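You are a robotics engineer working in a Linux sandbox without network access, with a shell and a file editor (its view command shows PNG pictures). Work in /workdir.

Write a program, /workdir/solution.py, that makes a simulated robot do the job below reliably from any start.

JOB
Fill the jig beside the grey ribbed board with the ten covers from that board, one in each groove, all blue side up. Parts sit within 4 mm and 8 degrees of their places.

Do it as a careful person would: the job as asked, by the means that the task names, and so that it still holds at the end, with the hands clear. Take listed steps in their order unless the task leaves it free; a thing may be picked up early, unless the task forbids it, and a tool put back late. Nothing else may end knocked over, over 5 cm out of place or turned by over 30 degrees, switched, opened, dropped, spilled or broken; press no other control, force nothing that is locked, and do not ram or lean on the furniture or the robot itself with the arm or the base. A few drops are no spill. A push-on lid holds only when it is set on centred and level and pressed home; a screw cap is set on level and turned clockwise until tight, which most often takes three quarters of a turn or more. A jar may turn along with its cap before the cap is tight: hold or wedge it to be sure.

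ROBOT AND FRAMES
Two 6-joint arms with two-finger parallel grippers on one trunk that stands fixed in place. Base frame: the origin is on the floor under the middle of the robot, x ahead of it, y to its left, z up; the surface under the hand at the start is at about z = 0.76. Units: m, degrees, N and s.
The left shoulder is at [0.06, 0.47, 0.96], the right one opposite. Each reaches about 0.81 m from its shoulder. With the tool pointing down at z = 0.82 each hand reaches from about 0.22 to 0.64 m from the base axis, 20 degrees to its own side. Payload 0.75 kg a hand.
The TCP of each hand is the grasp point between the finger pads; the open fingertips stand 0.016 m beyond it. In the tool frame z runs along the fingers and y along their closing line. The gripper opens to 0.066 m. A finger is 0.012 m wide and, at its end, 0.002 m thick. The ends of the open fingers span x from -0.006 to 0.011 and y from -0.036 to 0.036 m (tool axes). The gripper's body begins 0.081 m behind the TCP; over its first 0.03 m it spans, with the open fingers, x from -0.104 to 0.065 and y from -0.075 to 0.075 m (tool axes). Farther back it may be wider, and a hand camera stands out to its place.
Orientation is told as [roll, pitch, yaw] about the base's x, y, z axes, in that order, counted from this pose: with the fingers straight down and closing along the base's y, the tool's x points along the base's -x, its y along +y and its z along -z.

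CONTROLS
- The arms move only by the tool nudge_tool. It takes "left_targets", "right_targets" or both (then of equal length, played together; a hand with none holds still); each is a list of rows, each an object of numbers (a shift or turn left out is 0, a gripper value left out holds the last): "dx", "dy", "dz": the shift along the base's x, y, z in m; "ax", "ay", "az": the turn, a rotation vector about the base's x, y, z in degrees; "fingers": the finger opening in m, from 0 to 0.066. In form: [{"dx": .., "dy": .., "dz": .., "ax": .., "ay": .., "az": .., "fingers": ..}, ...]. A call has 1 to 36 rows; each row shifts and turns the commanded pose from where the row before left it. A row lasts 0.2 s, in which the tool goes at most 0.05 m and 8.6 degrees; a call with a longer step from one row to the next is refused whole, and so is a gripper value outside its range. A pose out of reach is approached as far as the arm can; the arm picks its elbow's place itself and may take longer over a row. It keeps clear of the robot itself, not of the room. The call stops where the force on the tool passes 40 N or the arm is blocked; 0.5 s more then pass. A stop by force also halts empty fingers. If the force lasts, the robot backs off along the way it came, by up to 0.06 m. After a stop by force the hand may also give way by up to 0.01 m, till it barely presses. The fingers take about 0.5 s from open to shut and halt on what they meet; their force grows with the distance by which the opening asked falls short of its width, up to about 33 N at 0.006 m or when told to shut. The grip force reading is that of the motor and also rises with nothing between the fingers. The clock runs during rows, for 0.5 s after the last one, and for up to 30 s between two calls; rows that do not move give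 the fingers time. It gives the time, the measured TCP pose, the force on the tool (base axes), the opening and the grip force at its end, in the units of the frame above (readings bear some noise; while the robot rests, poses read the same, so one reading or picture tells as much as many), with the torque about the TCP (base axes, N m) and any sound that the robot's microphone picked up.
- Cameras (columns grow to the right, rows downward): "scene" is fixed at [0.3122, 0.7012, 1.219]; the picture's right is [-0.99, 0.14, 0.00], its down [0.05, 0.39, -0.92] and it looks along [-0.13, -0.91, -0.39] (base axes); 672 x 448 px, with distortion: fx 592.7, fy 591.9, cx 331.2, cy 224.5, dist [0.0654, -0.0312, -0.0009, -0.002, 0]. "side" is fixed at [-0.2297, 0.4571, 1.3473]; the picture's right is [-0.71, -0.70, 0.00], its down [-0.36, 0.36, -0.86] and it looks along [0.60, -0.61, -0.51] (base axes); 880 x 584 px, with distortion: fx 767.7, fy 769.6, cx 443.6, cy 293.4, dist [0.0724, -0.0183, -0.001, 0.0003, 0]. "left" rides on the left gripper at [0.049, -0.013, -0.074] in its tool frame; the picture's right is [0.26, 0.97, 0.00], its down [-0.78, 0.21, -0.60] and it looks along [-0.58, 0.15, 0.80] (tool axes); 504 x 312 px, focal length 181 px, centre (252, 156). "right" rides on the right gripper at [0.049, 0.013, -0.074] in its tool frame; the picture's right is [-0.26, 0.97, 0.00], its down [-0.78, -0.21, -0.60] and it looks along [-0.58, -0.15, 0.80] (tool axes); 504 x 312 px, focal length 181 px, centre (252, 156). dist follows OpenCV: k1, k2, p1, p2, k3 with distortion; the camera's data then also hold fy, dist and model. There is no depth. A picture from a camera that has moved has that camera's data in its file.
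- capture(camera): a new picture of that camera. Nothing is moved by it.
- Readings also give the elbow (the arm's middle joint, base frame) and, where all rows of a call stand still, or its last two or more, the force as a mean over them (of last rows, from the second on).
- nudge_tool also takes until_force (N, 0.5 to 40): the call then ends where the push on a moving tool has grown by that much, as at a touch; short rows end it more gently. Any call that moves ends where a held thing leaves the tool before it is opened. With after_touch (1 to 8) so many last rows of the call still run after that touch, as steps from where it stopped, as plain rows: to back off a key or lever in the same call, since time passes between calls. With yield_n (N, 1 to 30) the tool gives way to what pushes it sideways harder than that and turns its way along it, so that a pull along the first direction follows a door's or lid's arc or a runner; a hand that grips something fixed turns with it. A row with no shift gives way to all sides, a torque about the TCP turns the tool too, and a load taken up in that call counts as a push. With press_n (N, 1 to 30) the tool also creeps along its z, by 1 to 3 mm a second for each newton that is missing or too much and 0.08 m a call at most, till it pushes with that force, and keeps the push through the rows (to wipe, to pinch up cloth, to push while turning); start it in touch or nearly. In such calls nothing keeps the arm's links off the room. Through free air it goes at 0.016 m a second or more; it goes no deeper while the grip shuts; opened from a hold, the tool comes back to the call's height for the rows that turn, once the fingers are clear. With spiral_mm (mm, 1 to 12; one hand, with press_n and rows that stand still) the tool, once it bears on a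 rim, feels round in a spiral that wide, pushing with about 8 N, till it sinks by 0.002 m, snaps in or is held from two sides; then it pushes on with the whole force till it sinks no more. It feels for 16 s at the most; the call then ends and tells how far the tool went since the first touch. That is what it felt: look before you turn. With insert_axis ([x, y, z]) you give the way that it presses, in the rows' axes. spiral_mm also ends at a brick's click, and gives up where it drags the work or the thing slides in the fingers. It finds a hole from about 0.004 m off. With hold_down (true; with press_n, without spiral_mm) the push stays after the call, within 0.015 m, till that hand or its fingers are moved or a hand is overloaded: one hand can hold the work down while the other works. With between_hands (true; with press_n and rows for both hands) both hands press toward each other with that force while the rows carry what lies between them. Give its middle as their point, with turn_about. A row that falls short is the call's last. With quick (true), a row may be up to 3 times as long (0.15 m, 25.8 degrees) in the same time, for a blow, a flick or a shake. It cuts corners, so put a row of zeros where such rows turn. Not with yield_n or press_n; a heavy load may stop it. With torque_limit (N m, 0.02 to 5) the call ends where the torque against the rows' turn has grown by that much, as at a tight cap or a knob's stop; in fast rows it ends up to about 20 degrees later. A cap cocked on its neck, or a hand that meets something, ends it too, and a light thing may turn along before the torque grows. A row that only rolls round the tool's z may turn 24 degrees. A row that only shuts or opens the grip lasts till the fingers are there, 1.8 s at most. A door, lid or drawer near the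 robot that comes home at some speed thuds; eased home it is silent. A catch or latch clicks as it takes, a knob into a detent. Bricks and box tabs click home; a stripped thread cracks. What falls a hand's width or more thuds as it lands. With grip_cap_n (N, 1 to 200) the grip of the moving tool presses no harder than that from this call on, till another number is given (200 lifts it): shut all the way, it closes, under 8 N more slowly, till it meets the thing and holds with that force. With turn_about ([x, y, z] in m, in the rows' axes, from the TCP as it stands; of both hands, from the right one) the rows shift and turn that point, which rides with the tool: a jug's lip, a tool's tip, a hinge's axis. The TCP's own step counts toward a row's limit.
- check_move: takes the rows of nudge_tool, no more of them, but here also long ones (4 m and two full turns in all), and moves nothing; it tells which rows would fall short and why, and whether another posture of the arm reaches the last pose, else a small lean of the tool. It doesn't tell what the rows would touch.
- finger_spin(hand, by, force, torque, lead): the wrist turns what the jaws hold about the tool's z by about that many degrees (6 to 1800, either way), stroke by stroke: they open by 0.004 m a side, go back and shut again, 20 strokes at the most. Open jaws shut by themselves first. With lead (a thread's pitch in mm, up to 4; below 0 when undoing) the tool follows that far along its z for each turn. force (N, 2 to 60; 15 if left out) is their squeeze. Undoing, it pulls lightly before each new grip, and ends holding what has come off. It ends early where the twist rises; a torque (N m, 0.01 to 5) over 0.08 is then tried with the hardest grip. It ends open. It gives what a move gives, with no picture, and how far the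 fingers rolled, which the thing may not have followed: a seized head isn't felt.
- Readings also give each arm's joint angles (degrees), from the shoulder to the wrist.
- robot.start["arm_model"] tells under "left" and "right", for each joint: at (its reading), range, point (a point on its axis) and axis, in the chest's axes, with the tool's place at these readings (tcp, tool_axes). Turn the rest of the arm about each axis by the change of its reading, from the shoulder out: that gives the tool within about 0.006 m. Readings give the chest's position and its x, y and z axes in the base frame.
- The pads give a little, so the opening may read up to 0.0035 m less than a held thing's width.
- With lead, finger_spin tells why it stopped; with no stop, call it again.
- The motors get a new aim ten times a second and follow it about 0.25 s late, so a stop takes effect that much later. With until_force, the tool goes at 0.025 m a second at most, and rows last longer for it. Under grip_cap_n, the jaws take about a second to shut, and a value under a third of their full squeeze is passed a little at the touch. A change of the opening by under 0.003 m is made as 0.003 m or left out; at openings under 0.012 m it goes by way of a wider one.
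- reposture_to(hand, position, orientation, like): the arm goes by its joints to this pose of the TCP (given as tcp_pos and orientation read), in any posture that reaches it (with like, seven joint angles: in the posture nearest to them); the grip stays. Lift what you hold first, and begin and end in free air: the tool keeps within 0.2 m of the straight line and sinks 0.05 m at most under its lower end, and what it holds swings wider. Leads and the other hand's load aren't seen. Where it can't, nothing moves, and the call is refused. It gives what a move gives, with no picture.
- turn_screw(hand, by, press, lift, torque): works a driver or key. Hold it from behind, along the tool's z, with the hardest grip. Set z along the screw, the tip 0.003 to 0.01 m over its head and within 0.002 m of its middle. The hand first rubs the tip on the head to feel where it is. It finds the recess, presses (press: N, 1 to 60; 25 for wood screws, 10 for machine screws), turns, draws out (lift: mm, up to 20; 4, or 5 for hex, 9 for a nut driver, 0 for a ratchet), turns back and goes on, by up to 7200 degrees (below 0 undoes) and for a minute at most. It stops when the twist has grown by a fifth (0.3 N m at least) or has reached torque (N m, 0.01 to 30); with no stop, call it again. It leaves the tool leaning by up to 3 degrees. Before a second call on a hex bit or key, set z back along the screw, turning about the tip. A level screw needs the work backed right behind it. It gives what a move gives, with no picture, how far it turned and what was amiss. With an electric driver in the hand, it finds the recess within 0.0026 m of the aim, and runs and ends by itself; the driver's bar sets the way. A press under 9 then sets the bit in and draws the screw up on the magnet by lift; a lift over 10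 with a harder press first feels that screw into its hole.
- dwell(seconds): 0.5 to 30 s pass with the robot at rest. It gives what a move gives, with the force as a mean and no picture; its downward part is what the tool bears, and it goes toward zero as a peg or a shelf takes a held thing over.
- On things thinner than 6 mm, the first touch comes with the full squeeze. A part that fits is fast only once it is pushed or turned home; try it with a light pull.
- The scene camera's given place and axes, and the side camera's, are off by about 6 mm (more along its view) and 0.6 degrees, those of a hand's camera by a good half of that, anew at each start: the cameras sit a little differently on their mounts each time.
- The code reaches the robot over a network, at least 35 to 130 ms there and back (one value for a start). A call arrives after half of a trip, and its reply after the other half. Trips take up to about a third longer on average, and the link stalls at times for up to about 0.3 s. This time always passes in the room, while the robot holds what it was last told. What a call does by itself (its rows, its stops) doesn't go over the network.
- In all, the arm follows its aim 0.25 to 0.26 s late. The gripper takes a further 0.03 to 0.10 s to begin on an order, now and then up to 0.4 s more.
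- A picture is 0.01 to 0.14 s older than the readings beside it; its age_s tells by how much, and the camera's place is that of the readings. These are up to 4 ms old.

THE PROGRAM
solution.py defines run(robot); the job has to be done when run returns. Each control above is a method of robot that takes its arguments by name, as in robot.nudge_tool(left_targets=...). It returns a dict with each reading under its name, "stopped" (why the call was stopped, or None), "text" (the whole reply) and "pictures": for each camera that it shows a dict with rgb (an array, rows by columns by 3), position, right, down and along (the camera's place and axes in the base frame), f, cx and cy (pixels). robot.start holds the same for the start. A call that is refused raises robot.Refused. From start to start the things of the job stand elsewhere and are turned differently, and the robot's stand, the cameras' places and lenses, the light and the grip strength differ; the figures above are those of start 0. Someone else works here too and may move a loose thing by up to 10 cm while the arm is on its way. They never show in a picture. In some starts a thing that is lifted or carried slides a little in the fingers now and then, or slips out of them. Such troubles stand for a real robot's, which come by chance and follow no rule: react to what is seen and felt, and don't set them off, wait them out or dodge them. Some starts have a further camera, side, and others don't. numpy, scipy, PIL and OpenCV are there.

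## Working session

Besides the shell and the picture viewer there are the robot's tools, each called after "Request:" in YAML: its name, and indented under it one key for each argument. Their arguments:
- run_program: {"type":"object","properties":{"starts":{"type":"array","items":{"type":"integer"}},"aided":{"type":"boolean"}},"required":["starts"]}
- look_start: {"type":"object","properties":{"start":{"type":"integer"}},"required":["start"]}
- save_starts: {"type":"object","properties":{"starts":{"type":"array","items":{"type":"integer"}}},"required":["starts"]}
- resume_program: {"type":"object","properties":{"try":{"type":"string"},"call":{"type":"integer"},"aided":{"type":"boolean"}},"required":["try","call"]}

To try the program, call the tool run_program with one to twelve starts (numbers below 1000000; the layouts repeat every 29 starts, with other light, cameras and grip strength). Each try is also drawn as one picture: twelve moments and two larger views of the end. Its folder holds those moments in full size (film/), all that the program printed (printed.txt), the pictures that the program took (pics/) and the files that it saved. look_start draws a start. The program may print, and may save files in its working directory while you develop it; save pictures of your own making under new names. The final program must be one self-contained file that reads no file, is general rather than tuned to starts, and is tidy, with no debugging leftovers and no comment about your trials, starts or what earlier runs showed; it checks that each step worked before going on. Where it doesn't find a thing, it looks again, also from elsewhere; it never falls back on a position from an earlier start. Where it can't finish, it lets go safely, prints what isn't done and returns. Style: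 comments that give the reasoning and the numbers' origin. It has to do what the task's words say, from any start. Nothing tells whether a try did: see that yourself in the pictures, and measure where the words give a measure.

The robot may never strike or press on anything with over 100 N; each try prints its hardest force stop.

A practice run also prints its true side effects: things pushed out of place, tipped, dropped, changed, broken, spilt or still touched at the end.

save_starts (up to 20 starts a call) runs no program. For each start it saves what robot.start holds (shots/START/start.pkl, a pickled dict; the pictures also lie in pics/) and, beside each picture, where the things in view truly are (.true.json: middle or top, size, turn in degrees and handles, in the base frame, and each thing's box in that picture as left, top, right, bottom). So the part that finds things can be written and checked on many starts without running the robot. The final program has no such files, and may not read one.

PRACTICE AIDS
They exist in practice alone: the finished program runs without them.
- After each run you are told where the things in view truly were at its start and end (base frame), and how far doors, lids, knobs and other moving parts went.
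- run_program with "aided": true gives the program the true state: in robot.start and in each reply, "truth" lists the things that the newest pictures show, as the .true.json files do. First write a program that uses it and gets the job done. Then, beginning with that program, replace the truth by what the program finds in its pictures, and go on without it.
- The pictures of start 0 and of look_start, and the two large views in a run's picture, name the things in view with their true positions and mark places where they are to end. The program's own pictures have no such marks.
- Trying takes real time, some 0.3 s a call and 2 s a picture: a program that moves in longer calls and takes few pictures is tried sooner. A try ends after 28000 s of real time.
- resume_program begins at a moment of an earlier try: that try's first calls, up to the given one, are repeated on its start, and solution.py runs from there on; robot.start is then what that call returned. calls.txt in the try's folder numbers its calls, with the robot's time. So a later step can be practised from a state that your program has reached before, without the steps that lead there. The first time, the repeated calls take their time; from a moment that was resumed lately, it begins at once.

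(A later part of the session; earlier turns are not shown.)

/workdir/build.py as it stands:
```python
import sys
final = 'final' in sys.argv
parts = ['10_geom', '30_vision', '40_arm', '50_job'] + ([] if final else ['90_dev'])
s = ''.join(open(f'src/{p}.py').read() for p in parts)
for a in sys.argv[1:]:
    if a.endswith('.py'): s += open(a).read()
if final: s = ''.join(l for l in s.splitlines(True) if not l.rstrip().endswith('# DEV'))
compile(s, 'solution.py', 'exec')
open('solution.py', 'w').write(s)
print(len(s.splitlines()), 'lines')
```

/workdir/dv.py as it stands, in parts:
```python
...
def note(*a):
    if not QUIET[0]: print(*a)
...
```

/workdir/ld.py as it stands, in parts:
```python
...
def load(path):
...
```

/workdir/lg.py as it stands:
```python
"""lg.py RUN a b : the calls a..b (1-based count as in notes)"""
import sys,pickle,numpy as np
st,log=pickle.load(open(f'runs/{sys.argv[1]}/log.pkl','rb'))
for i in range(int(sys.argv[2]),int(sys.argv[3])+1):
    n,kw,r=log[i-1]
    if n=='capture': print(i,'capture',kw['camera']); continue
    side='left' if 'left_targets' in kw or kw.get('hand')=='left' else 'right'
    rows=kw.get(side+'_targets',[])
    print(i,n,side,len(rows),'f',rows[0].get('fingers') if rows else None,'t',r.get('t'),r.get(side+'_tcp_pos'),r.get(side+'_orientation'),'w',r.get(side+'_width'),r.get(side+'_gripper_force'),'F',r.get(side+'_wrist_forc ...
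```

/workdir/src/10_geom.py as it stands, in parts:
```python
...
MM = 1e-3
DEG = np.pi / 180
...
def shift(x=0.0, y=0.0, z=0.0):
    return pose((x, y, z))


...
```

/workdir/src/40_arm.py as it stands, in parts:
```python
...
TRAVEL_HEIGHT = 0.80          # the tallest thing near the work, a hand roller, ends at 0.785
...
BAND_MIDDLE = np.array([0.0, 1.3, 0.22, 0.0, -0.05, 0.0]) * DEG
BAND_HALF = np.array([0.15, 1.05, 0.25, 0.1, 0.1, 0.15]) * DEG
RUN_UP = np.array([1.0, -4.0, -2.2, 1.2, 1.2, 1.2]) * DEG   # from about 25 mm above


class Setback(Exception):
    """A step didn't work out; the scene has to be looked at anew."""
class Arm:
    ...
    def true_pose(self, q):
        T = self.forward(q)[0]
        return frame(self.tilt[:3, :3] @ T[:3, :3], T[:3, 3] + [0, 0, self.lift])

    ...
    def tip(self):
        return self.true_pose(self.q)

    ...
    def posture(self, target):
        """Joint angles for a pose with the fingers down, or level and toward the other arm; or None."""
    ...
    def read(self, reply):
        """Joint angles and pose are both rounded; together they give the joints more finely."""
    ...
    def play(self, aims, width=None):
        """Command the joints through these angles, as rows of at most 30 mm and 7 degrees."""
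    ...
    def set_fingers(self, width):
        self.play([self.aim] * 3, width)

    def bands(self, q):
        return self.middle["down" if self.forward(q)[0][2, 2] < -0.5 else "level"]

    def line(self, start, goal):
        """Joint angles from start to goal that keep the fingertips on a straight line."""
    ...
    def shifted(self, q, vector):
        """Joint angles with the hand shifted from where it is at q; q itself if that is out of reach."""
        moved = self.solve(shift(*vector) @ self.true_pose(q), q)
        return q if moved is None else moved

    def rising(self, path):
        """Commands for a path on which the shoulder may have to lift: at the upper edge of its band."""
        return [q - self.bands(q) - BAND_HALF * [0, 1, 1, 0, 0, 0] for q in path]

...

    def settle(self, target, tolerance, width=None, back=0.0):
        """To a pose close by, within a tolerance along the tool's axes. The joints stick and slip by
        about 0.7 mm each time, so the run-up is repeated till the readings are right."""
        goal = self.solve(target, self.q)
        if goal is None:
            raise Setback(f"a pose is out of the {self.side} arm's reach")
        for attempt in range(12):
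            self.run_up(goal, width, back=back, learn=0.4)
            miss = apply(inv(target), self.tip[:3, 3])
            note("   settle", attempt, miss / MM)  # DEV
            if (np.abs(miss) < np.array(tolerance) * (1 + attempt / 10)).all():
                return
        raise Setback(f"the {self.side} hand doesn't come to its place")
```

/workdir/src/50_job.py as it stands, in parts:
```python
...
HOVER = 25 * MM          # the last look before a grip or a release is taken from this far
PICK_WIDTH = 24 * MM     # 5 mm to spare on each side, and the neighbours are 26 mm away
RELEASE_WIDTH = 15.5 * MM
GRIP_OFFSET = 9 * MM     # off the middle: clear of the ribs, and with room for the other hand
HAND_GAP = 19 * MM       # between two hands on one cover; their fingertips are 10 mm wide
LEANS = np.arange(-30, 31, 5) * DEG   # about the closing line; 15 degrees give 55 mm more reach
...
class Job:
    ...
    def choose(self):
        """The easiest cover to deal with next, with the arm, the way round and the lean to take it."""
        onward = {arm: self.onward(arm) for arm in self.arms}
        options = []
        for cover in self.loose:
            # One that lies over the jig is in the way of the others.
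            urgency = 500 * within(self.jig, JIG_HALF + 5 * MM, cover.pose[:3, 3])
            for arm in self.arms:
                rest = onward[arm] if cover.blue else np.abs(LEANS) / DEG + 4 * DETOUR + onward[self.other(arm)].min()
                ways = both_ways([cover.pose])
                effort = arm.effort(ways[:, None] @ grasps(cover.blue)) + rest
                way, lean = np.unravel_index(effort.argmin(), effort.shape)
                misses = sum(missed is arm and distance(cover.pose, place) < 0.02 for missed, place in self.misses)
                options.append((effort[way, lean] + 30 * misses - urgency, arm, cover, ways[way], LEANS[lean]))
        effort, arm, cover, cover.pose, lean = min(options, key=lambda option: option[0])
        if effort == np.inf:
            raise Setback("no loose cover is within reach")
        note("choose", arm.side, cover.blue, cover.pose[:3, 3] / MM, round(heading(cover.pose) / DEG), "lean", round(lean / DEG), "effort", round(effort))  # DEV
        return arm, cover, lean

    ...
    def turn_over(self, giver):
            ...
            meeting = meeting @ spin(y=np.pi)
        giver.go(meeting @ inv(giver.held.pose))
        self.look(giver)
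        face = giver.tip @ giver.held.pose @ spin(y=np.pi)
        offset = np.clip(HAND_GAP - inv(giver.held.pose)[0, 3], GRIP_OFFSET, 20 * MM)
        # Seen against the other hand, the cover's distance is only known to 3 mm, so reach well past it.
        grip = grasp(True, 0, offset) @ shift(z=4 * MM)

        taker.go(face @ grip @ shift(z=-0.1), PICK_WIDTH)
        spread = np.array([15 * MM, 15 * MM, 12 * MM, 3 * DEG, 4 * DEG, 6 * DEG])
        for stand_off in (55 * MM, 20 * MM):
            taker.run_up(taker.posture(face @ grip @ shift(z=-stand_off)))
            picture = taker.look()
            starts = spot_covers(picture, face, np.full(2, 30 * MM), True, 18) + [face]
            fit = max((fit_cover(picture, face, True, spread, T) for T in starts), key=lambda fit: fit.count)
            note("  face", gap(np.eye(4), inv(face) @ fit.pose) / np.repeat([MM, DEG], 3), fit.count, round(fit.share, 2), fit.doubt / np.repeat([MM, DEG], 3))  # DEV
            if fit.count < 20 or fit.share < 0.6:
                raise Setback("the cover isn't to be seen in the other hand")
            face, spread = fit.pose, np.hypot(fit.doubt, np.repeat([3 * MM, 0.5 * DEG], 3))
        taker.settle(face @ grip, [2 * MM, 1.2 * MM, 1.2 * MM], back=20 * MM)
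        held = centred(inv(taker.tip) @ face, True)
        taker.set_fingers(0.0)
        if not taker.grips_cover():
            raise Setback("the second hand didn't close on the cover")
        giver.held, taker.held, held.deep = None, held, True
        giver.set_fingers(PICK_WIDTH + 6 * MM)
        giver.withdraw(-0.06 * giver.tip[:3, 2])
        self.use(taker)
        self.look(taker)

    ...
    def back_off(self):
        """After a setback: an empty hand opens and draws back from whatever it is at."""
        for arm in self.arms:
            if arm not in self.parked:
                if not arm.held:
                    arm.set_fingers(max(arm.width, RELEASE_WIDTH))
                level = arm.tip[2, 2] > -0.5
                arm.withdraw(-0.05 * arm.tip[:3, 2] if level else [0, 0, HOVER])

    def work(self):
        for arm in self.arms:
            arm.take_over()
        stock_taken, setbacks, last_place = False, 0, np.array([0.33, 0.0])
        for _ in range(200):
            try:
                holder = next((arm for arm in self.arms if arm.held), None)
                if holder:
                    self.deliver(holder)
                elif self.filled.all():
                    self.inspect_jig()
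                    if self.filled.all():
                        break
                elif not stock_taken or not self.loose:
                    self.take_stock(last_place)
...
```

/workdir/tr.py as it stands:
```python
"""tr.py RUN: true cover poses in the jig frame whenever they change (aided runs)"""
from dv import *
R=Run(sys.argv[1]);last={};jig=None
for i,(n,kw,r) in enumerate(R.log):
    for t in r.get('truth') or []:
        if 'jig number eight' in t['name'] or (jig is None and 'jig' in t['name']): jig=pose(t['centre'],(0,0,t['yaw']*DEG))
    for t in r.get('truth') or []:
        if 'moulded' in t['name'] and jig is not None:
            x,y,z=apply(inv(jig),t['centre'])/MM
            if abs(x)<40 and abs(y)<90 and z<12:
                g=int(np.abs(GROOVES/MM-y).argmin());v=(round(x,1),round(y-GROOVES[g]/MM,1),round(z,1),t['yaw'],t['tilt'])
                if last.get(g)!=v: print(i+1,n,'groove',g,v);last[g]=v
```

```bash
cd /workdir && sed -i 's/v=(round(x,1),round(y-GROOVES\[g\]\/MM,1),round(z,1),/v=(round(float(x),1),round(float(y-GROOVES[g]\/MM),1),round(float(z),1),/; s/z<12:/z<10.5:/' tr.py; for s in 0 3; do grep -B4 "seat\|Setback" runs/013_start$s/printed.txt | grep "seat\|Setback" | cut -c1-120; python3 tr.py 013_start$s; done; grep . runs/013_start0/printed.txt | grep -v "band\|level" | sed -n '/turn over/,$p' | head -60 | cut -c1-170
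```

```text
[27]     seat 9 [-0.2 -0.4  0.1 -0.   0.1 -0. ] 50 0.98
[43]     seat 8 [ 0.2 -0.6  0.2  0.  -0.   0.4] 49 1.0
[63]     seat 7 [ 0.1  0.1  0.1  0.  -0.   0.3] 45 1.0
[77]     seat 6 [0.9 0.2 0.1 0.  0.  0.2] 44 1.0
[95]     seat 5 [-0.5  0.3  0.1  0.  -0.3 -0.1] 58 1.0
[110]     seat 4 [-0.1 -0.4 -0.   0.   0.2 -0.3] 56 0.97
[124]     seat 3 [ 0.7  0.1  0.   0.  -0.   0.2] 38 0.97
[169]     seat 2 [-0.1  0.  -0.  -0.  -0.  -1.1] 46 0.98
Setback: the right hand doesn't come to its place.
Setback: the second hand didn't close on the cover.
    raise Setback("the second hand didn't close on the cover")
<run_path>.Setback: the second hand didn't close on the cover
    raise Setback(f"the {self.side} arm stopped: {reply['stopped'] or 'its fingers are empty'}")
<run_path>.Setback: the left arm stopped: stopped in row 3 (left hand): the held thing left the tool; the commanded pose
25 nudge_tool groove 9 (0.1, -0.2, 8.0, -95.0, 0)
38 nudge_tool groove 8 (-2.3, -0.8, 10.0, -95.0, 7)
41 nudge_tool groove 8 (-0.4, -0.6, 8.0, -96.0, 0)
61 nudge_tool groove 8 (-0.5, 0.4, 8.0, -96.0, 0)
61 nudge_tool groove 7 (-0.9, 0.1, 8.0, -96.0, 0)
75 nudge_tool groove 6 (0.7, -0.0, 8.0, -96.0, 0)
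93 nudge_tool groove 5 (0.2, 0.7, 8.0, -96.0, 0)
108 nudge_tool groove 4 (0.8, -0.6, 8.0, -96.0, 0)
122 nudge_tool groove 3 (0.3, 0.1, 8.0, -96.0, 0)
167 nudge_tool groove 2 (0.9, -0.1, 8.0, -97.0, 0)
[23]     seat 9 [ 0.2 -0.4 -0.  -0.   0.2  0. ] 54 0.96
[54]     seat 8 [-0.4 -0.4  0.1  0.  -0.   0.3] 47 0.96
[71]     seat 7 [ 0.3  0.1  0.1  0.  -0.  -0.1] 44 0.96
[85]     seat 6 [ 0.3 -0.1  0.1  0.  -0.   0.2] 53 0.95
[103]     seat 5 [ 1.2  2.  -0.1  0.1 -0.2  0.8] 38 0.66
[121]     seat 4 [ 0.7 -2.9 -0.  -0.  -0.   1.2] 31 0.7
[138]     seat 3 [-1.2  0.2  0.   0.  -0.3  0.5] 57 0.98
[168]     seat 2 [1.3 0.  0.2 0.  0.1 0.7] 48 1.0
Setback: the right hand doesn't come to its place.
Setback: the second hand didn't close on the cover.
    raise Setback("the second hand didn't close on the cover")
<run_path>.Setback: the second hand didn't close on the cover
    raise Setback(f"the {self.side} arm stopped: {reply['stopped'] or 'its fingers are empty'}")
<run_path>.Setback: the left arm stopped: its fingers are empty
21 nudge_tool groove 9 (0.1, -0.2, 8.0, -95.0, 0)
52 nudge_tool groove 8 (-1.4, -0.7, 8.0, -95.0, 0)
69 nudge_tool groove 8 (-1.5, 0.3, 8.0, -95.0, 0)
69 nudge_tool groove 7 (-0.9, 0.1, 8.0, -96.0, 0)
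83 nudge_tool groove 6 (-0.3, -0.1, 8.0, -95.0, 0)
101 nudge_tool groove 5 (0.9, 2.8, 9.0, -96.0, 20)
101 nudge_tool groove 6 (-0.4, 0.9, 8.0, -96.0, 0)
119 nudge_tool groove 4 (0.1, -2.6, 9.0, -95.0, 28)
132 nudge_tool groove 4 (-0.1, -1.7, 9.0, -96.0, 13)
134 nudge_tool groove 4 (-0.2, -0.7, 8.0, -96.0, 0)
136 nudge_tool groove 3 (-0.7, 0.0, 8.0, -95.0, 0)
166 nudge_tool groove 2 (0.9, -0.1, 8.0, -95.0, 0)
[176] turn over left
[179]   picture 51 left
[179]    held [-0.3 -0.3  0.2  0.   2.1 -0.2] tip in cover [ 9.2  0.3 -0.9] 26 0.76 [0.2 0.2 0.8 1.  1.8 0.4]
[183]   picture 52 right
[183]   face [-7.3 -0.3  1.1  0.5  1.4  2.7] 50 0.86 [0.2 0.2 1.9 2.9 3.  0.5]
[185]   picture 53 right
[185]   face [-0.3  1.   0.6  1.  -0.6 -0. ] 45 0.78 [0.2 0.2 1.4 2.8 1.9 0.4]
[186]    settle 0 [  3.7 -15.3   0.7]
[187]    settle 1 [  2.6 -13.4   1. ]
[188]    settle 2 [-2.8  9.4 -1.7]
[189]    settle 3 [-3.1  8.4 -0.5]
[190]    settle 4 [-1.5  7.4 -1.2]
[191]    settle 5 [  4.2 -14.6  -0. ]
[192]    settle 6 [-2.8  8.4 -0.4]
[193]    settle 7 [-2.1  6.8 -0.2]
[194]    settle 8 [  3.1 -15.    1.3]
[195]    settle 9 [-2.1  7.9 -0.9]
[196]    settle 10 [-2.3  6.4 -0.7]
[197]    settle 11 [0.2 3.4 0.3]
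Setback: the right hand doesn't come to its place.
[200] turn over left
[202]   picture 54 left
[202]    held [-0.8 -0.2  0.8 -0.   6.4 -0.1] tip in cover [ 9.9  0.2 -0.7] 29 0.83 [0.3 0.2 0.8 1.  1.6 0.4]
[205]   picture 55 right
[205]   face [-7.6 -0.6  0.6  0.2  2.   3. ] 50 0.86 [0.2 0.3 2.  2.9 3.  0.5]
[207]   picture 56 right
[207]   face [ 0.   0.4 -0.6  0.7  0.4  0.1] 43 0.75 [0.2 0.2 1.4 2.7 1.9 0.4]
[208]    settle 0 [  1.9 -14.7   0.9]
[209]    settle 1 [  1.9 -13.5   0.6]
[210]    settle 2 [-2.7  9.7 -2.4]
[211]    settle 3 [-2.7  7.8 -0.9]
[212]    settle 4 [-1.   4.3 -0.3]
[213]    settle 5 [-0.7  3.7 -1.2]
[214]    settle 6 [-0.4  2.5  0.8]
[215]    settle 7 [-1.2  1.2 -0.2]
Setback: the second hand didn't close on the cover.
Traceback (most recent call last):
  File "solution.py", line 1176, in work
    self.deliver(holder)
    ~~~~~~~~~~~~^^^^^^^^
  File "solution.py", line 1149, in deliver
    return self.turn_over(arm)
           ~~~~~~~~~~~~~~^^^^^
  File "solution.py", line 1140, in turn_over
    raise Setback("the second hand didn't close on the cover")
<run_path>.Setback: the second hand didn't close on the cover
During handling of the above exception, another exception occurred:
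Traceback (most recent call last):
  File "solution.py", line 1232, in run
    try: _run(spy)
         ~~~~^^^^^
  File "solution.py", line 1206, in run
    Job(robot).work()
    ~~~~~~~~~~~~~~~^^
  File "solution.py", line 1194, in work
    self.back_off()
    ~~~~~~~~~~~~~^^
  File "solution.py", line 1166, in back_off
  File "solution.py", line 619, in withdraw
```

```bash
cd /workdir && grep . runs/013_start0/printed.txt | sed -n '/turn over/,$p' | grep "band" | head -34 | cut -c1-170;  python3 lg.py 013_start0 207 218; grep "Setback: the left" runs/013_start0/printed.txt; python3 - <<'EOF'
import pickle
st,log=pickle.load(open('/workdir/runs/013_start0/log.pkl','rb'))
for i in (180,181,183,184,185,186,207,214,215,216,217):
    r=log[i][2]; print(i+1,r.get('right_joint angles'),[ (t['centre'],t['yaw'],t['tilt']) for t in r.get('truth',[]) if t['centre'][2]>0.85 and 'cover' in t['name']])
print(log[-1][2]['text'][:900])
EOF
```

```text
[178]      band left [ 1.  -1.2 -1.6 -1.2 -0.2  0. ] [ 0.  13.   2.2  0.  -0.5  0. ]
[181]      band right [-0.2  2.  -4.3 -6.1 -1.2  2.5] [ 0.  13.   2.2  0.  -0.5  0. ]
[182]      band right [-0.7  0.  -2.3 -1.5 -0.7 -0.2] [-0.1 14.4 -0.8 -4.3 -1.3  1.8]
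[184]      band right [ 0.2 -0.2  0.8  1.   0.1  0.5] [-0.6 14.4 -2.5 -5.3 -1.9  1.6]
[186]      band right [ -1.2 -10.7  -2.2   5.4   5.9  -3.3] [-0.4 14.3 -1.9 -4.6 -1.8  2. ]
[187]      band right [-1.3 -8.2 -3.4  1.3  7.  -0.4] [-0.9 10.  -2.7 -2.5  0.6  0.7]
[188]      band right [ 0.9  5.3  5.  -0.7 -2.1 -0.4] [-1.4  6.7 -4.1 -2.   3.4  0.5]
[189]      band right [ 1.9  4.4  2.9 -1.8 -5.2  0.6] [-1.1  8.8 -2.1 -2.3  2.5  0.3]
[190]      band right [-0.4  3.8  2.1 -4.8 -4.4  5.4] [-0.3 10.6 -1.  -3.   0.4  0.6]
[191]      band right [ -2.2 -10.3  -1.2   5.2   7.2  -1.5] [-0.5 12.1 -0.1 -4.9 -1.3  2.7]
[192]      band right [ 1.4  5.3  1.8 -2.8 -4.2 -0.5] [-1.3  8.  -0.6 -2.8  1.6  2.1]
[193]      band right [ 1.6  4.1  1.6 -0.6 -4.1  1.7] [-0.8 10.1  0.1 -3.9 -0.1  1.9]
[194]      band right [-1.1 -9.6 -4.   2.1  5.8 -0.5] [-0.1 11.7  0.8 -4.2 -1.7  2.6]
[195]      band right [ 0.9  5.2  2.7 -0.7 -2.1  0.6] [-0.6  7.9 -0.8 -3.3  0.6  2.4]
[196]      band right [ 0.9  3.4  2.4 -2.6 -3.2  2.7] [-0.3  9.9  0.2 -3.6 -0.2  2.7]
[197]      band right [-0.3  2.2 -1.7 -3.  -4.9  3.4] [ 0.1 11.3  1.2 -4.6 -1.5  3.7]
[201]      band left [ 1.4  1.  -0.6  0.8 -0.8  1.8] [ 0.7 12.2  1.1 -0.8 -0.6  0. ]
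[203]      band right [-1.  -0.7 -2.8  0.2 -1.9 -2.3] [ 0.  12.2  0.5 -5.8 -3.5  5.1]
[204]      band right [-0.7  0.7 -1.8 -1.  -1.9  1.4] [-0.7 11.7 -1.4 -5.7 -4.8  3.5]
[206]      band right [-0.7 -0.9  0.8 -0.6  0.7 -0.6] [-1.2 12.2 -2.7 -6.3 -6.2  4.5]
[208]      band right [ -0.9 -10.5  -1.4   1.1   7.    0. ] [-1.7 11.5 -2.1 -6.7 -5.7  4.1]
[209]      band right [-0.9 -9.8 -0.8  2.   6.8 -1. ] [-2.1  7.3 -2.7 -6.3 -2.9  4.1]
[210]      band right [ 1.3  5.6  6.3  2.1 -0.2 -2.2] [-2.4  3.4 -3.  -5.5 -0.2  3.7]
[211]      band right [ 1.8  4.7  2.9 -0.1 -3.  -0.1] [-1.9  5.6 -0.5 -4.7 -0.3  2.8]
[212]      band right [-0.4  2.7 -0.3 -5.1 -3.1  2.9] [-1.2  7.5  0.6 -4.7 -1.5  2.7]
[213]      band right [-0.2  0.6  2.8 -2.  -3.1  0.9] [-1.4  8.6  0.5 -6.7 -2.7  3.9]
[214]      band right [ 0.5  2.  -2.1 -2.1 -4.2  3.8] [-1.4  8.8  1.6 -7.5 -4.   4.2]
[215]      band right [ 0.6  0.5  0.9 -1.3  0.1 -0.3] [-1.3  9.6  0.8 -8.4 -5.6  5.7]
207 capture right
208 nudge_tool right 12 f None t 464.7 [0.3247, 0.0726, 0.9128] [-90.2, 2.8, 173.3] w 0.0223 0.0 F [-1.8, -4.3, 8.0] None 
209 nudge_tool right 12 f None t 467.7 [0.3249, 0.0725, 0.9115] [-90.1, 2.8, 173.3] w 0.0219 0.1 F [-3.5, -7.1, 9.3] None 
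210 nudge_tool right 12 f None t 470.7 [0.321, 0.0694, 0.8891] [-87.4, 1.9, 173.4] w 0.0244 2.8 F [-1.4, -4.1, 1.7] None 
211 nudge_tool right 12 f None t 474.0 [0.321, 0.0708, 0.8909] [-87.5, 2.0, 173.5] w 0.0238 0.2 F [-1.8, -2.0, 1.3] None 
212 nudge_tool right 12 f None t 477.0 [0.3227, 0.0713, 0.8944] [-87.8, 2.2, 173.7] w 0.0242 1.5 F [-0.4, -0.8, 1.2] None 
213 nudge_tool right 12 f None t 480.0 [0.3227, 0.0704, 0.8951] [-87.8, 2.2, 173.4] w 0.0238 0.9 F [-2.5, -1.0, 1.4] None 
214 nudge_tool right 12 f None t 483.1 [0.3233, 0.0723, 0.8961] [-88.0, 2.1, 173.5] w 0.0236 0.1 F [-2.2, -1.6, -0.6] None 
215 nudge_tool right 12 f None t 486.1 [0.3223, 0.0714, 0.8974] [-88.3, 2.4, 173.6] w 0.0236 0.1 F [-0.9, -2.1, 0.0] None 
216 nudge_tool right 3 f 0.0 t 487.5 [0.3229, 0.0722, 0.9] [-88.8, 2.4, 173.3] w 0.0039 32.9 F [-1.0, -2.4, -0.3] None 
217 nudge_tool left 3 f None t 489.3 [0.3418, 0.1418, 0.9034] [-88.5, 0.0, 2.4] w 0.0 26.2 F [-0.8, 0.1, 0.3] stopped in row 3 (left hand): the held thing left the tool; the commanded pose is now the measured one 
218 reposture_to left 0 f None t 490.2 [0.3417, 0.1423, 0.9032] [-88.4, -0.1, 2.3] w 0.0 25.8 F [0.4, -1.4, -1.6] None 
<run_path>.Setback: the left arm stopped: stopped in row 3 (left hand): the held thing left the tool; the commanded pose is now the measured one
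181 [44.6, 34.2, 0.0, 120.7, 133.4, 71.4, 108.0] [([0.332, 0.084, 0.897], -178.0, 93)]
182 [49.2, 37.1, 0.0, 112.9, 137.3, 66.4, 109.8] [([0.332, 0.084, 0.897], -178.0, 93)]
184 [52.1, 39.7, 0.0, 106.2, 140.3, 61.3, 108.6] [([0.332, 0.084, 0.897], -178.0, 93)]
185 None [([0.332, 0.084, 0.897], -178.0, 93)]
186 [53.2, 40.1, 0.0, 101.5, 139.9, 58.4, 110.3] [([0.336, 0.087, 0.894], -178.0, 94)]
187 [53.2, 40.4, 0.0, 101.4, 139.5, 58.5, 110.6] [([0.336, 0.088, 0.892], -178.0, 94)]
208 [54.9, 40.2, 0.0, 102.6, 145.9, 58.0, 106.9] [([0.334, 0.088, 0.891], 179.0, 92)]
215 [55.1, 41.3, 0.0, 102.8, 145.7, 57.3, 106.9] [([0.333, 0.079, 0.9], 157.0, 1)]
216 [55.2, 41.2, 0.0, 102.7, 146.1, 57.5, 106.8] [([0.333, 0.079, 0.898], 157.0, 2)]
217 [55.3, 41.2, 0.0, 102.4, 146.3, 57.5, 106.7] [([0.334, 0.084, 0.9], 168.0, 2)]
218 [55.3, 41.2, 0.0, 102.4, 146.3, 57.5, 106.7] [([0.334, 0.084, 0.9], 168.0, 2)]
t: 490.2
left_tcp_pos: [0.3417, 0.1423, 0.9032]
left_orientation: [-88.4, -0.1, 2.3]
left_wrist_force: [0.4, -1.4, -1.6]
left_wrist_torque: [-0.02, 0.01, 0.07]
left_width: 0.0
left_gripper_force: 25.8
left_joint angles: [25.1, 29.8, 0.0, 130.4, 115.4, 79.5, -72.3]
left_elbow: [0.2421, 0.385, 1.1912]
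right_tcp_pos: [0.3233, 0.0741, 0.9022]
right_orientation: [-89.1, 2.5, 173.3]
right_wrist_force: [-0.9, -0.1, 0.3]
right_wrist_torque: [-0.05, 0.01, -0.01]
right_width: 0.0039
right_gripper_force: 32.7
right_joint angles: [55.3, 41.2, 0.0, 102.4, 146.3, 57.5, 106.7]
right_elbow: [0.1978, -0.271, 1.147]
chest position: [0.0001, -0.0, 0.9602]
chest axes: [[1.0, 0.0, 0.0], [0.0, 1.0, 0.0], [0.0, 0.0, 1.0]]
```

View /workdir/runs/013_start0/film.png

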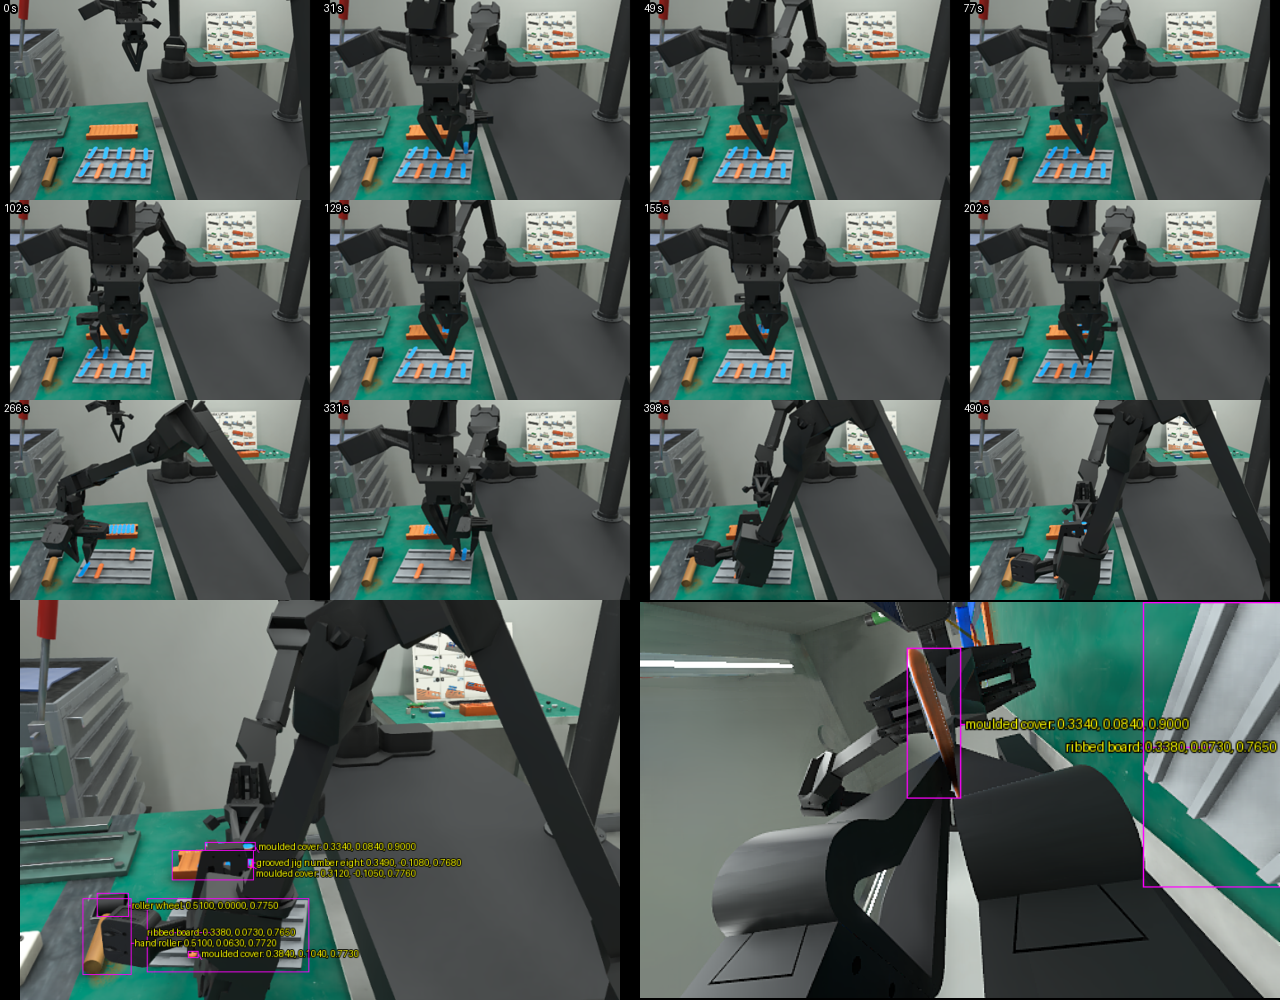

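```bash
cd /workdir && python3 - <<'EOF'
p='src/40_arm.py'; s=open(p).read()
a=s.index("    def rising(self, path):"); b=s.index("    def settle(self")
s=s[:a]+'''    def leading(self, path):
        """Commands for a path of joint angles: each joint is led by half its band, the way it moves."""
        leads = [np.tanh((b - a) / (0.1 * DEG)) * BAND_HALF for a, b in zip(path, path[1:])]
        return [q - self.bands(q) + lead for q, lead in zip(path, leads[:1] + leads)]

    def withdraw(self, vector):
        """Straight away from the work."""
        end = self.shifted(self.q, vector)
        self.play(self.leading([self.q, self.shifted(self.q, 0.3 * np.array(vector)), end]) + [end - self.bands(end)])

    def travel(self, target):
        """The joint angles that carry the hand over the bench to above a pose, and the posture there."""
        goal = self.posture(target)
        if goal is None:
            raise Setback(f"a pose is out of the {self.side} arm's reach")
        start, end = (self.shifted(q, [0, 0, max(TRAVEL_HEIGHT - self.true_pose(q)[2, 3], 0) + 15 * MM])
                      for q in (self.q, goal))
        return [start] + self.line(start, end), goal

    def pass_through(self, target, width=None):
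        self.play(self.leading([self.q] + self.travel(target)[0]), width)

    def go(self, target, width=None):
        """To a pose, within some millimetres."""
        path, goal = self.travel(target)
        self.run_up(goal, width, before=path)

    def run_up(self, q, width=None, before=(), back=None, learn=0.7):
        """Bring every joint to q from a known side: from above, or straight from back metres behind.
        Then ease the commands toward the bands' middles, since a joint at the edge of its band creeps on."""
        start = RUN_UP if back is None else self.shifted(q, -back * self.true_pose(q)[:3, 2]) - q
        middle = self.bands(q)
        aim = q - middle - np.sign(start) * BAND_HALF
        steps = [aim + start * s for s in (1, 0.75, 0.55, 0.4, 0.27, 0.16, 0.07, 0, 0)]
        self.play([*self.leading([self.q, *before, q + start]), *steps, aim + np.sign(start) * EASE * BAND_HALF], width)
        note("     band", self.side, (self.q - q) / DEG * 10, middle / DEG * 10)  # DEV
        middle += learn * (self.q - q).clip(-DEG, DEG)
        middle[:] = middle.clip(BAND_MIDDLE - 1.5 * DEG, BAND_MIDDLE + 1.5 * DEG)

'''+s[b:]
s=s.replace("def settle(self, target, tolerance, width=None, back=0.0):","def settle(self, target, tolerance, width=None, back=None):")
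s=s.replace("   # from about 25 mm above\n","   # from about 25 mm above\nEASE = 0.7\n")
open(p,'w').write(s)
p='src/50_job.py'; s=open(p).read()
s=s.replace("taker.go(face @ grip @ shift(z=-0.1), PICK_WIDTH)","taker.go(face @ grip @ shift(z=-0.1), HANDOVER_WIDTH)")
s=s.replace("taker.run_up(taker.posture(face @ grip @ shift(z=-stand_off)))","taker.settle(face @ grip @ shift(z=-stand_off), np.full(3, 5 * MM), back=30 * MM)")
s=s.replace("1.2 * MM], back=20 * MM)","1.2 * MM], back=30 * MM)")
s=s.replace("giver.set_fingers(PICK_WIDTH + 6 * MM)","giver.set_fingers(HANDOVER_WIDTH)")
s=s.replace("RELEASE_WIDTH = 15.5 * MM\n","RELEASE_WIDTH = 15.5 * MM\nHANDOVER_WIDTH = 45 * MM\n")
s=s.replace('''                if not arm.held:
                    arm.set_fingers(max(arm.width, RELEASE_WIDTH))
                level = arm.tip[2, 2] > -0.5
                arm.withdraw(-0.05 * arm.tip[:3, 2] if level else [0, 0, HOVER])
''','''                level = arm.tip[2, 2] > -0.5
                if not arm.held:
                    arm.set_fingers(HANDOVER_WIDTH if level else max(arm.width, RELEASE_WIDTH))
                arm.withdraw(-0.05 * arm.tip[:3, 2] if level else [0, 0, HOVER])
''')
s=s.replace('''        for arm in self.arms:
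            if arm not in self.parked:
                level''','''        for arm in sorted(self.arms, key=lambda arm: arm.held is not None):
            if arm not in self.parked:
                level''')
s=s.replace('''        stock_taken, setbacks, last_place = False, 0, np.array([0.33, 0.0])
        for _ in range(200):
            try:
''','''        stock_taken, setbacks, last_place, upset = False, 0, np.array([0.33, 0.0]), False
        for _ in range(200):
            try:
                if upset:
                    self.back_off()
                    upset = False
''')
s=s.replace('''                    break
                self.back_off()
''','''                    break
                upset = True
''')
open(p,'w').write(s)
EOF
python3 build.py
```

```text
1243 lines
```

Request:
run_program:
  starts: [0,3]
  aided: true

```text
start 0: the program ran to its end; ended at 639 s after 236 calls; force stops 0; side effects: none; picture: runs/014_start0/film.png
truly, at the start (base frame, m): grooved jig number eight middle [0.349, -0.108, 0.768], turned 84.0 degrees; moulded cover middle [0.268, 0.124, 0.773], turned -97.0 degrees; moulded cover middle [0.254, 0.051, 0.773], turned -96.0 degrees; moulded cover middle [0.307, 0.117, 0.773], turned -103.0 degrees; moulded cover middle [0.292, 0.042, 0.773], turned -100.0 degrees; moulded cover middle [0.345, 0.112, 0.773], turned -99.0 degrees; moulded cover middle [0.33, 0.034, 0.773], turned -96.0 degrees; moulded cover middle [0.383, 0.104, 0.773], turned -102.0 degrees; moulded cover middle [0.368, 0.027, 0.773], turned -94.0 degrees; moulded cover middle [0.421, 0.094, 0.773], turned -107.0 degrees; moulded cover middle [0.406, 0.019, 0.773], turned -106.0 degrees; ribbed board middle [0.338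, 0.073, 0.765], turned -101.0 degrees; press lever middle [0.609, -0.22, 1.078], turned to -0.0 degrees (shut 0.0, open 80.0); hand roller middle [0.51, 0.063, 0.772], turned -90.0 degrees; roller wheel middle [0.51, 0.0, 0.775], turned to 0.4 degrees (shut 0.0, open 360.0); plastic cover middle [0.498, 0.28, 0.776], turned -90.0 degrees
truly, at the end (base frame, m): grooved jig number eight middle [0.349, -0.108, 0.768], turned 84.0 degrees; moulded cover middle [0.268, 0.124, 0.773], turned -97.0 degrees; moulded cover middle [0.282, -0.101, 0.776], turned -96.0 degrees; moulded cover middle [0.307, 0.117, 0.773], turned -103.0 degrees; moulded cover middle [0.292, 0.042, 0.773], turned -100.0 degrees; moulded cover middle [0.345, 0.112, 0.773], turned -99.0 degrees; moulded cover middle [0.302, -0.106, 0.778], turned -95.0 degrees; moulded cover middle [0.383, 0.104, 0.773], turned -102.0 degrees; moulded cover middle [0.295, -0.102, 0.78], turned -96.0 degrees; moulded cover middle [0.421, 0.094, 0.773], turned -107.0 degrees; moulded cover middle [0.406, 0.018, 0.773], turned -106.0 degrees; plastic cover middle [0.499, 0.444, 0.776], turned -94.0 degrees; plastic cover middle [0.498, 0.28, 0.776], turned -90.0 degrees; plastic cover middle [0.513, 0.442, 0.776], turned -94.0 degrees; plastic cover middle [0.513, 0.281, 0.776], turned -90.0 degrees; press lever middle [0.609, -0.22, 1.078], turned to -0.0 degrees (shut 0.0, open 80.0)
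truly, parts that move: press lever turns from 0 (shut) to 80 (open) degrees: -0 at the start, -0 to -0 on the way, -0 at the end; roller wheel turns from 0 (shut) to 360 (open) degrees: 0.4 at the start, 0.4 to 0.4 on the way, 0.4 at the end; press ram slides from 0 (shut) to 28 (open) mm: 0 at the start, 0 to 0 on the way, 0 at the end; clear key slides from 0 (shut) to 2 (open) mm: -0 at the start, -0 to -0 on the way, -0 at the end; plus-one key slides from 0 (shut) to 2 (open) mm: -0 at the start, -0 to -0 on the way, -0 at the end

start 3: the program ran to its end; ended at 846 s after 333 calls; force stops 0; side effects: none; picture: runs/014_start3/film.png
truly, at the start (base frame, m): grooved jig number eight middle [0.369, -0.178, 0.768], turned 84.0 degrees; moulded cover middle [0.283, 0.142, 0.773], turned -94.0 degrees; moulded cover middle [0.273, 0.068, 0.773], turned -93.0 degrees; moulded cover middle [0.321, 0.138, 0.773], turned -100.0 degrees; moulded cover middle [0.311, 0.062, 0.773], turned -96.0 degrees; moulded cover middle [0.36, 0.134, 0.773], turned -96.0 degrees; moulded cover middle [0.35, 0.056, 0.773], turned -92.0 degrees; moulded cover middle [0.399, 0.129, 0.773], turned -98.0 degrees; moulded cover middle [0.389, 0.051, 0.773], turned -91.0 degrees; moulded cover middle [0.437, 0.122, 0.773], turned -104.0 degrees; moulded cover middle [0.427, 0.045, 0.773], turned -102.0 degrees; ribbed board middle [0.355, 0.095, 0.765], turned -98.0 degrees; press lever middle [0.609, -0.22, 1.078], turned to -0.0 degrees (shut 0.0, open 80.0); hand roller middle [0.51, 0.062, 0.772], turned -90.0 degrees; plastic cover middle [0.498, 0.28, 0.776], turned -90.0 degrees; roller wheel middle [0.51, 0.0, 0.775], turned to 0.4 degrees (shut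 0.0, open 360.0)
truly, at the end (base frame, m): grooved jig number eight middle [0.368, -0.178, 0.768], turned 84.0 degrees; moulded cover middle [0.361, -0.176, 0.776], turned -96.0 degrees; moulded cover middle [0.302, -0.171, 0.776], turned -95.0 degrees; moulded cover middle [0.391, -0.18, 0.776], turned -95.0 degrees; moulded cover middle [0.416, -0.183, 0.777], turned -96.0 degrees; moulded cover middle [0.376, -0.178, 0.776], turned -96.0 degrees; moulded cover middle [0.317, -0.173, 0.776], turned -95.0 degrees; moulded cover middle [0.435, -0.185, 0.776], turned -95.0 degrees; moulded cover middle [0.332, -0.174, 0.776], turned -95.0 degrees; moulded cover middle [0.405, -0.182, 0.776], turned -96.0 degrees; moulded cover middle [0.347, -0.175, 0.776], turned -95.0 degrees; plastic cover middle [0.499, 0.444, 0.776], turned -94.0 degrees; plastic cover middle [0.513, 0.442, 0.776], turned -94.0 degrees; plastic cover middle [0.498, 0.28, 0.776], turned -90.0 degrees; press lever middle [0.609, -0.22, 1.078], turned to -0.0 degrees (shut 0.0, open 80.0); plastic cover middle [0.528, 0.441, 0.776], turned -94.0 degrees
truly, parts that move: press lever turns from 0 (shut) to 80 (open) degrees: -0 at the start, -0 to -0 on the way, -0 at the end; roller wheel turns from 0 (shut) to 360 (open) degrees: 0.4 at the start, 0.4 to 0.4 on the way, 0.4 at the end; press ram slides from 0 (shut) to 28 (open) mm: 0 at the start, 0 to 0 on the way, 0 at the end; clear key slides from 0 (shut) to 2 (open) mm: -0 at the start, -0 to -0 on the way, -0 at the end; plus-one key slides from 0 (shut) to 2 (open) mm: -0 at the start, -0 to -0 on the way, -0 at the end
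```

```bash
cd /workdir && python3 tr.py 014_start0; grep . runs/014_start0/printed.txt | grep -v "band\|level" | sed -n '44,100p' | cut -c1-150; python3 tr.py 014_start3; grep -n "Setback\|grooves\|cpu" runs/014_start3/printed.txt
```

```text
24 nudge_tool groove 9 (0.1, -0.2, 8.0, -96.0, 0)
36 nudge_tool groove 8 (0.7, -1.4, 9.0, -96.0, 166)
85 nudge_tool groove 8 (-0.1, -2.5, 9.0, -96.0, 166)
86 nudge_tool groove 8 (-1.1, -2.7, 9.0, -95.0, 166)
88 nudge_tool groove 8 (-1.1, -2.7, 9.0, -95.0, 165)
90 nudge_tool groove 8 (-2.1, -2.8, 9.0, -95.0, 166)
91 nudge_tool groove 8 (-2.1, -2.8, 9.0, -95.0, 165)
94 nudge_tool groove 8 (-3.1, -2.9, 9.0, -95.0, 165)
95 nudge_tool groove 8 (-3.0, -3.9, 9.0, -94.0, 163)
96 nudge_tool groove 8 (-3.0, -3.9, 9.0, -95.0, 162)
97 nudge_tool groove 8 (-3.0, -3.9, 10.0, -95.0, 163)
100 nudge_tool groove 8 (-3.0, -3.9, 9.0, -95.0, 162)
101 nudge_tool groove 8 (-2.9, -4.8, 10.0, -95.0, 160)
102 nudge_tool groove 8 (-2.9, -4.8, 9.0, -95.0, 160)
103 nudge_tool groove 8 (-2.9, -4.8, 9.0, -95.0, 159)
105 nudge_tool groove 8 (-2.9, -4.8, 10.0, -95.0, 160)
106 nudge_tool groove 9 (-0.0, 0.8, 8.0, -96.0, 0)
106 nudge_tool groove 8 (-2.9, -4.8, 10.0, -95.0, 161)
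[23]   jig [ 350.9 -111.1  776. ] 84.8
[23]   miss [-0.9 -0.4  0.2  0.1  0.8  0.1] fall 5.6
[26]   picture 9 right
[26]   jig [ 350.8 -111.3  776. ] 84.9
[26]     seat 9 [-0.6 -0.1  0.2 -0.   0.  -0.7] 48 1.0
[26] choose right True [332.6  31.2 776.1] -95 lean 5 effort 12
[29]   picture 10 right
[29]   board [338.7  69.3 771. ] 79.8
[29]     cover True [332.   30.1 775.9] -96 57 0.98
[29]   away [ 0.2  0.7 -2.8 -0.2 -0.2  0.6]
[30]    settle 0 [-0.2  0.7  0.2]
[31]   shut 0.0118 [-0.7  0.5  0.2]
[33]   picture 11 right
[33]    held [ 0.3  0.  -0.6  0.1 -0.8 -0. ] tip in cover [ 9.4 -0.  -2.3] 31 1.0 [0.2 0.2 1.  1.  2.6 0.5]
[33] fill right 8 1
[35]   picture 12 right
[35]    held [-0.   0.1 -1.5  0.1 -3.4 -0. ] tip in cover [ 9.6 -0.1 -1.8] 23 0.72 [0.2 0.2 1.1 1.  2.8 0.5]
[35]   jig [ 350.4 -110.9  776. ] 84.7
[35]   miss [ 0.4 -1.1 25.9 -0.3  2.5 -0. ] fall 4.3
Setback: the right arm stopped: stopped in row 2 (right hand): the held thing left the tool; the commanded pose is now the measured one.
[42]   picture 13 right
[42]   jig [ 350.4 -112.   776. ] 85.0
[42]     seat 9 [-0.5 -0.3  0.1  0.  -0.1 -0.6] 58 1.0
[42]     cover True [ 377.5 -184.8  765. ] 91 0 0.0
[42]     cover False [ 300.3 -114.8  776. ] 85 22 0.65
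[42]     cover False [ 322.1 -139.6  776. ] -5 26 0.46
[42]     cover False [329.4 -80.8 776. ] -5 26 0.45
[42]     cover False [ 400.7 -146.5  776.1] -5 28 0.48
[42]     cover False [406.1 -87.9 776.1] -5 29 0.5
[42]     cover False [ 418.3 -125.7  776. ] 85 22 0.38
[42]  filled [0 0 0 0 0 0 0 0 0 1]
[45]   picture 14 left
[45]   board [343.1  81.1 771. ] 81.9
[45]     cover True [271.4 128.8 775.9] 86 57 0.98
[45]     cover True [309.9 123.9 775.9] 80 57 0.98
[45]     cover True [348.2 120.3 775.9] 84 57 0.98
[45]     cover True [375.3  36.9 776.1] 89 58 1.0
[45]     cover True [424.2 106.7 775.9] 76 58 1.0
[45]     cover True [413.3  30.7 776. ] 78 58 1.0
[45]     cover False [298.9  47.8 771.1] 83 58 1.0
[45]     cover False [387.2 114.7 770.8] 81 58 1.0
[45]     cover False [385.2 115.3 775.6] 81 58 1.0
[48]   picture 15 right
[48]     cover True [ 444.2 -109.   764.8] -99 14 0.24
[48]     cover True [457.1 -27.  765.2] -84 3 0.05
[48]     cover True [ 299.2 -220.3  765. ] -84 0 0.0
[48]     cover True [ 298.7 -173.2  765. ] -90 5 0.09
[48]     cover False [ 290.9 -137.9  776.1] -4 27 0.47
[48]     cover False [ 400.1 -146.8  776. ] -3 24 0.46
[48]     cover False [404.  -87.6 776. ] -7 30 0.52
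[48]     cover False [324.2 -80.8 776.3] -3 29 0.5
[48]     cover False [270.5 -99.9 776.1] 84 35 0.6
[48]     cover False [358.9 -82.9 776. ] -5 28 0.48
[50]   picture 16 right
[50]     cover True [450.4 -11.9 765. ] -90 0 0.0
[50]     cover True [ 444.9 -141.9  765. ] -79 15 0.26
[50]     cover True [ 294.7 -173.1  765. ] -89 5 0.09
21 nudge_tool groove 9 (0.1, -0.2, 8.0, -95.0, 0)
35 nudge_tool groove 9 (0.1, -0.2, 8.0, -95.0, 2)
36 capture groove 9 (0.1, -0.2, 8.0, -95.0, 1)
37 nudge_tool groove 9 (-0.0, 0.8, 8.0, -95.0, 0)
44 nudge_tool groove 8 (-0.5, 0.4, 8.0, -95.0, 0)
61 nudge_tool groove 7 (0.1, 0.2, 8.0, -95.0, 0)
75 nudge_tool groove 6 (0.7, -0.0, 8.0, -96.0, 0)
94 nudge_tool groove 5 (1.3, -0.2, 8.0, -96.0, 0)
114 nudge_tool groove 4 (0.7, 0.4, 8.0, -96.0, 0)
133 nudge_tool groove 3 (0.3, 0.1, 8.0, -95.0, 0)
166 nudge_tool groove 2 (-0.2, 0.8, 8.0, -96.0, 0)
210 nudge_tool groove 1 (0.4, 0.6, 8.0, -95.0, 0)
256 nudge_tool groove 0 (0.0, -0.8, 10.0, -96.0, 7)
257 nudge_tool groove 1 (0.4, 0.6, 8.0, -96.0, 0)
257 nudge_tool groove 0 (-0.1, 0.2, 9.0, -96.0, 7)
259 nudge_tool groove 0 (0.0, -0.8, 10.0, -96.0, 7)
261 nudge_tool groove 9 (0.1, -0.2, 8.0, -95.0, 0)
261 nudge_tool groove 3 (0.4, -0.9, 8.0, -95.0, 0)
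261 nudge_tool groove 1 (0.0, 3.5, 9.0, -96.0, 32)
261 nudge_tool groove 4 (0.8, -0.6, 8.0, -96.0, 0)
261 nudge_tool groove 8 (-0.4, -0.6, 8.0, -95.0, 0)
261 nudge_tool groove 0 (0.0, -0.8, 8.0, -95.0, 0)
261 nudge_tool groove 7 (0.2, -0.8, 8.0, -95.0, 0)
261 nudge_tool groove 2 (-0.1, -0.2, 8.0, -96.0, 0)
261 nudge_tool groove 6 (0.8, -1.0, 8.0, -95.0, 0)
549:Setback: a cover isn't where it was.
576:Setback: a cover isn't where it was.
604:Setback: a cover isn't where it was.
633:Setback: a cover isn't where it was.
660:Setback: a cover isn't where it was.
688:Setback: a cover isn't where it was.
716:Setback: a cover isn't where it was.
717:9 of 10 grooves are filled.
718:cpu 27.412482731
```

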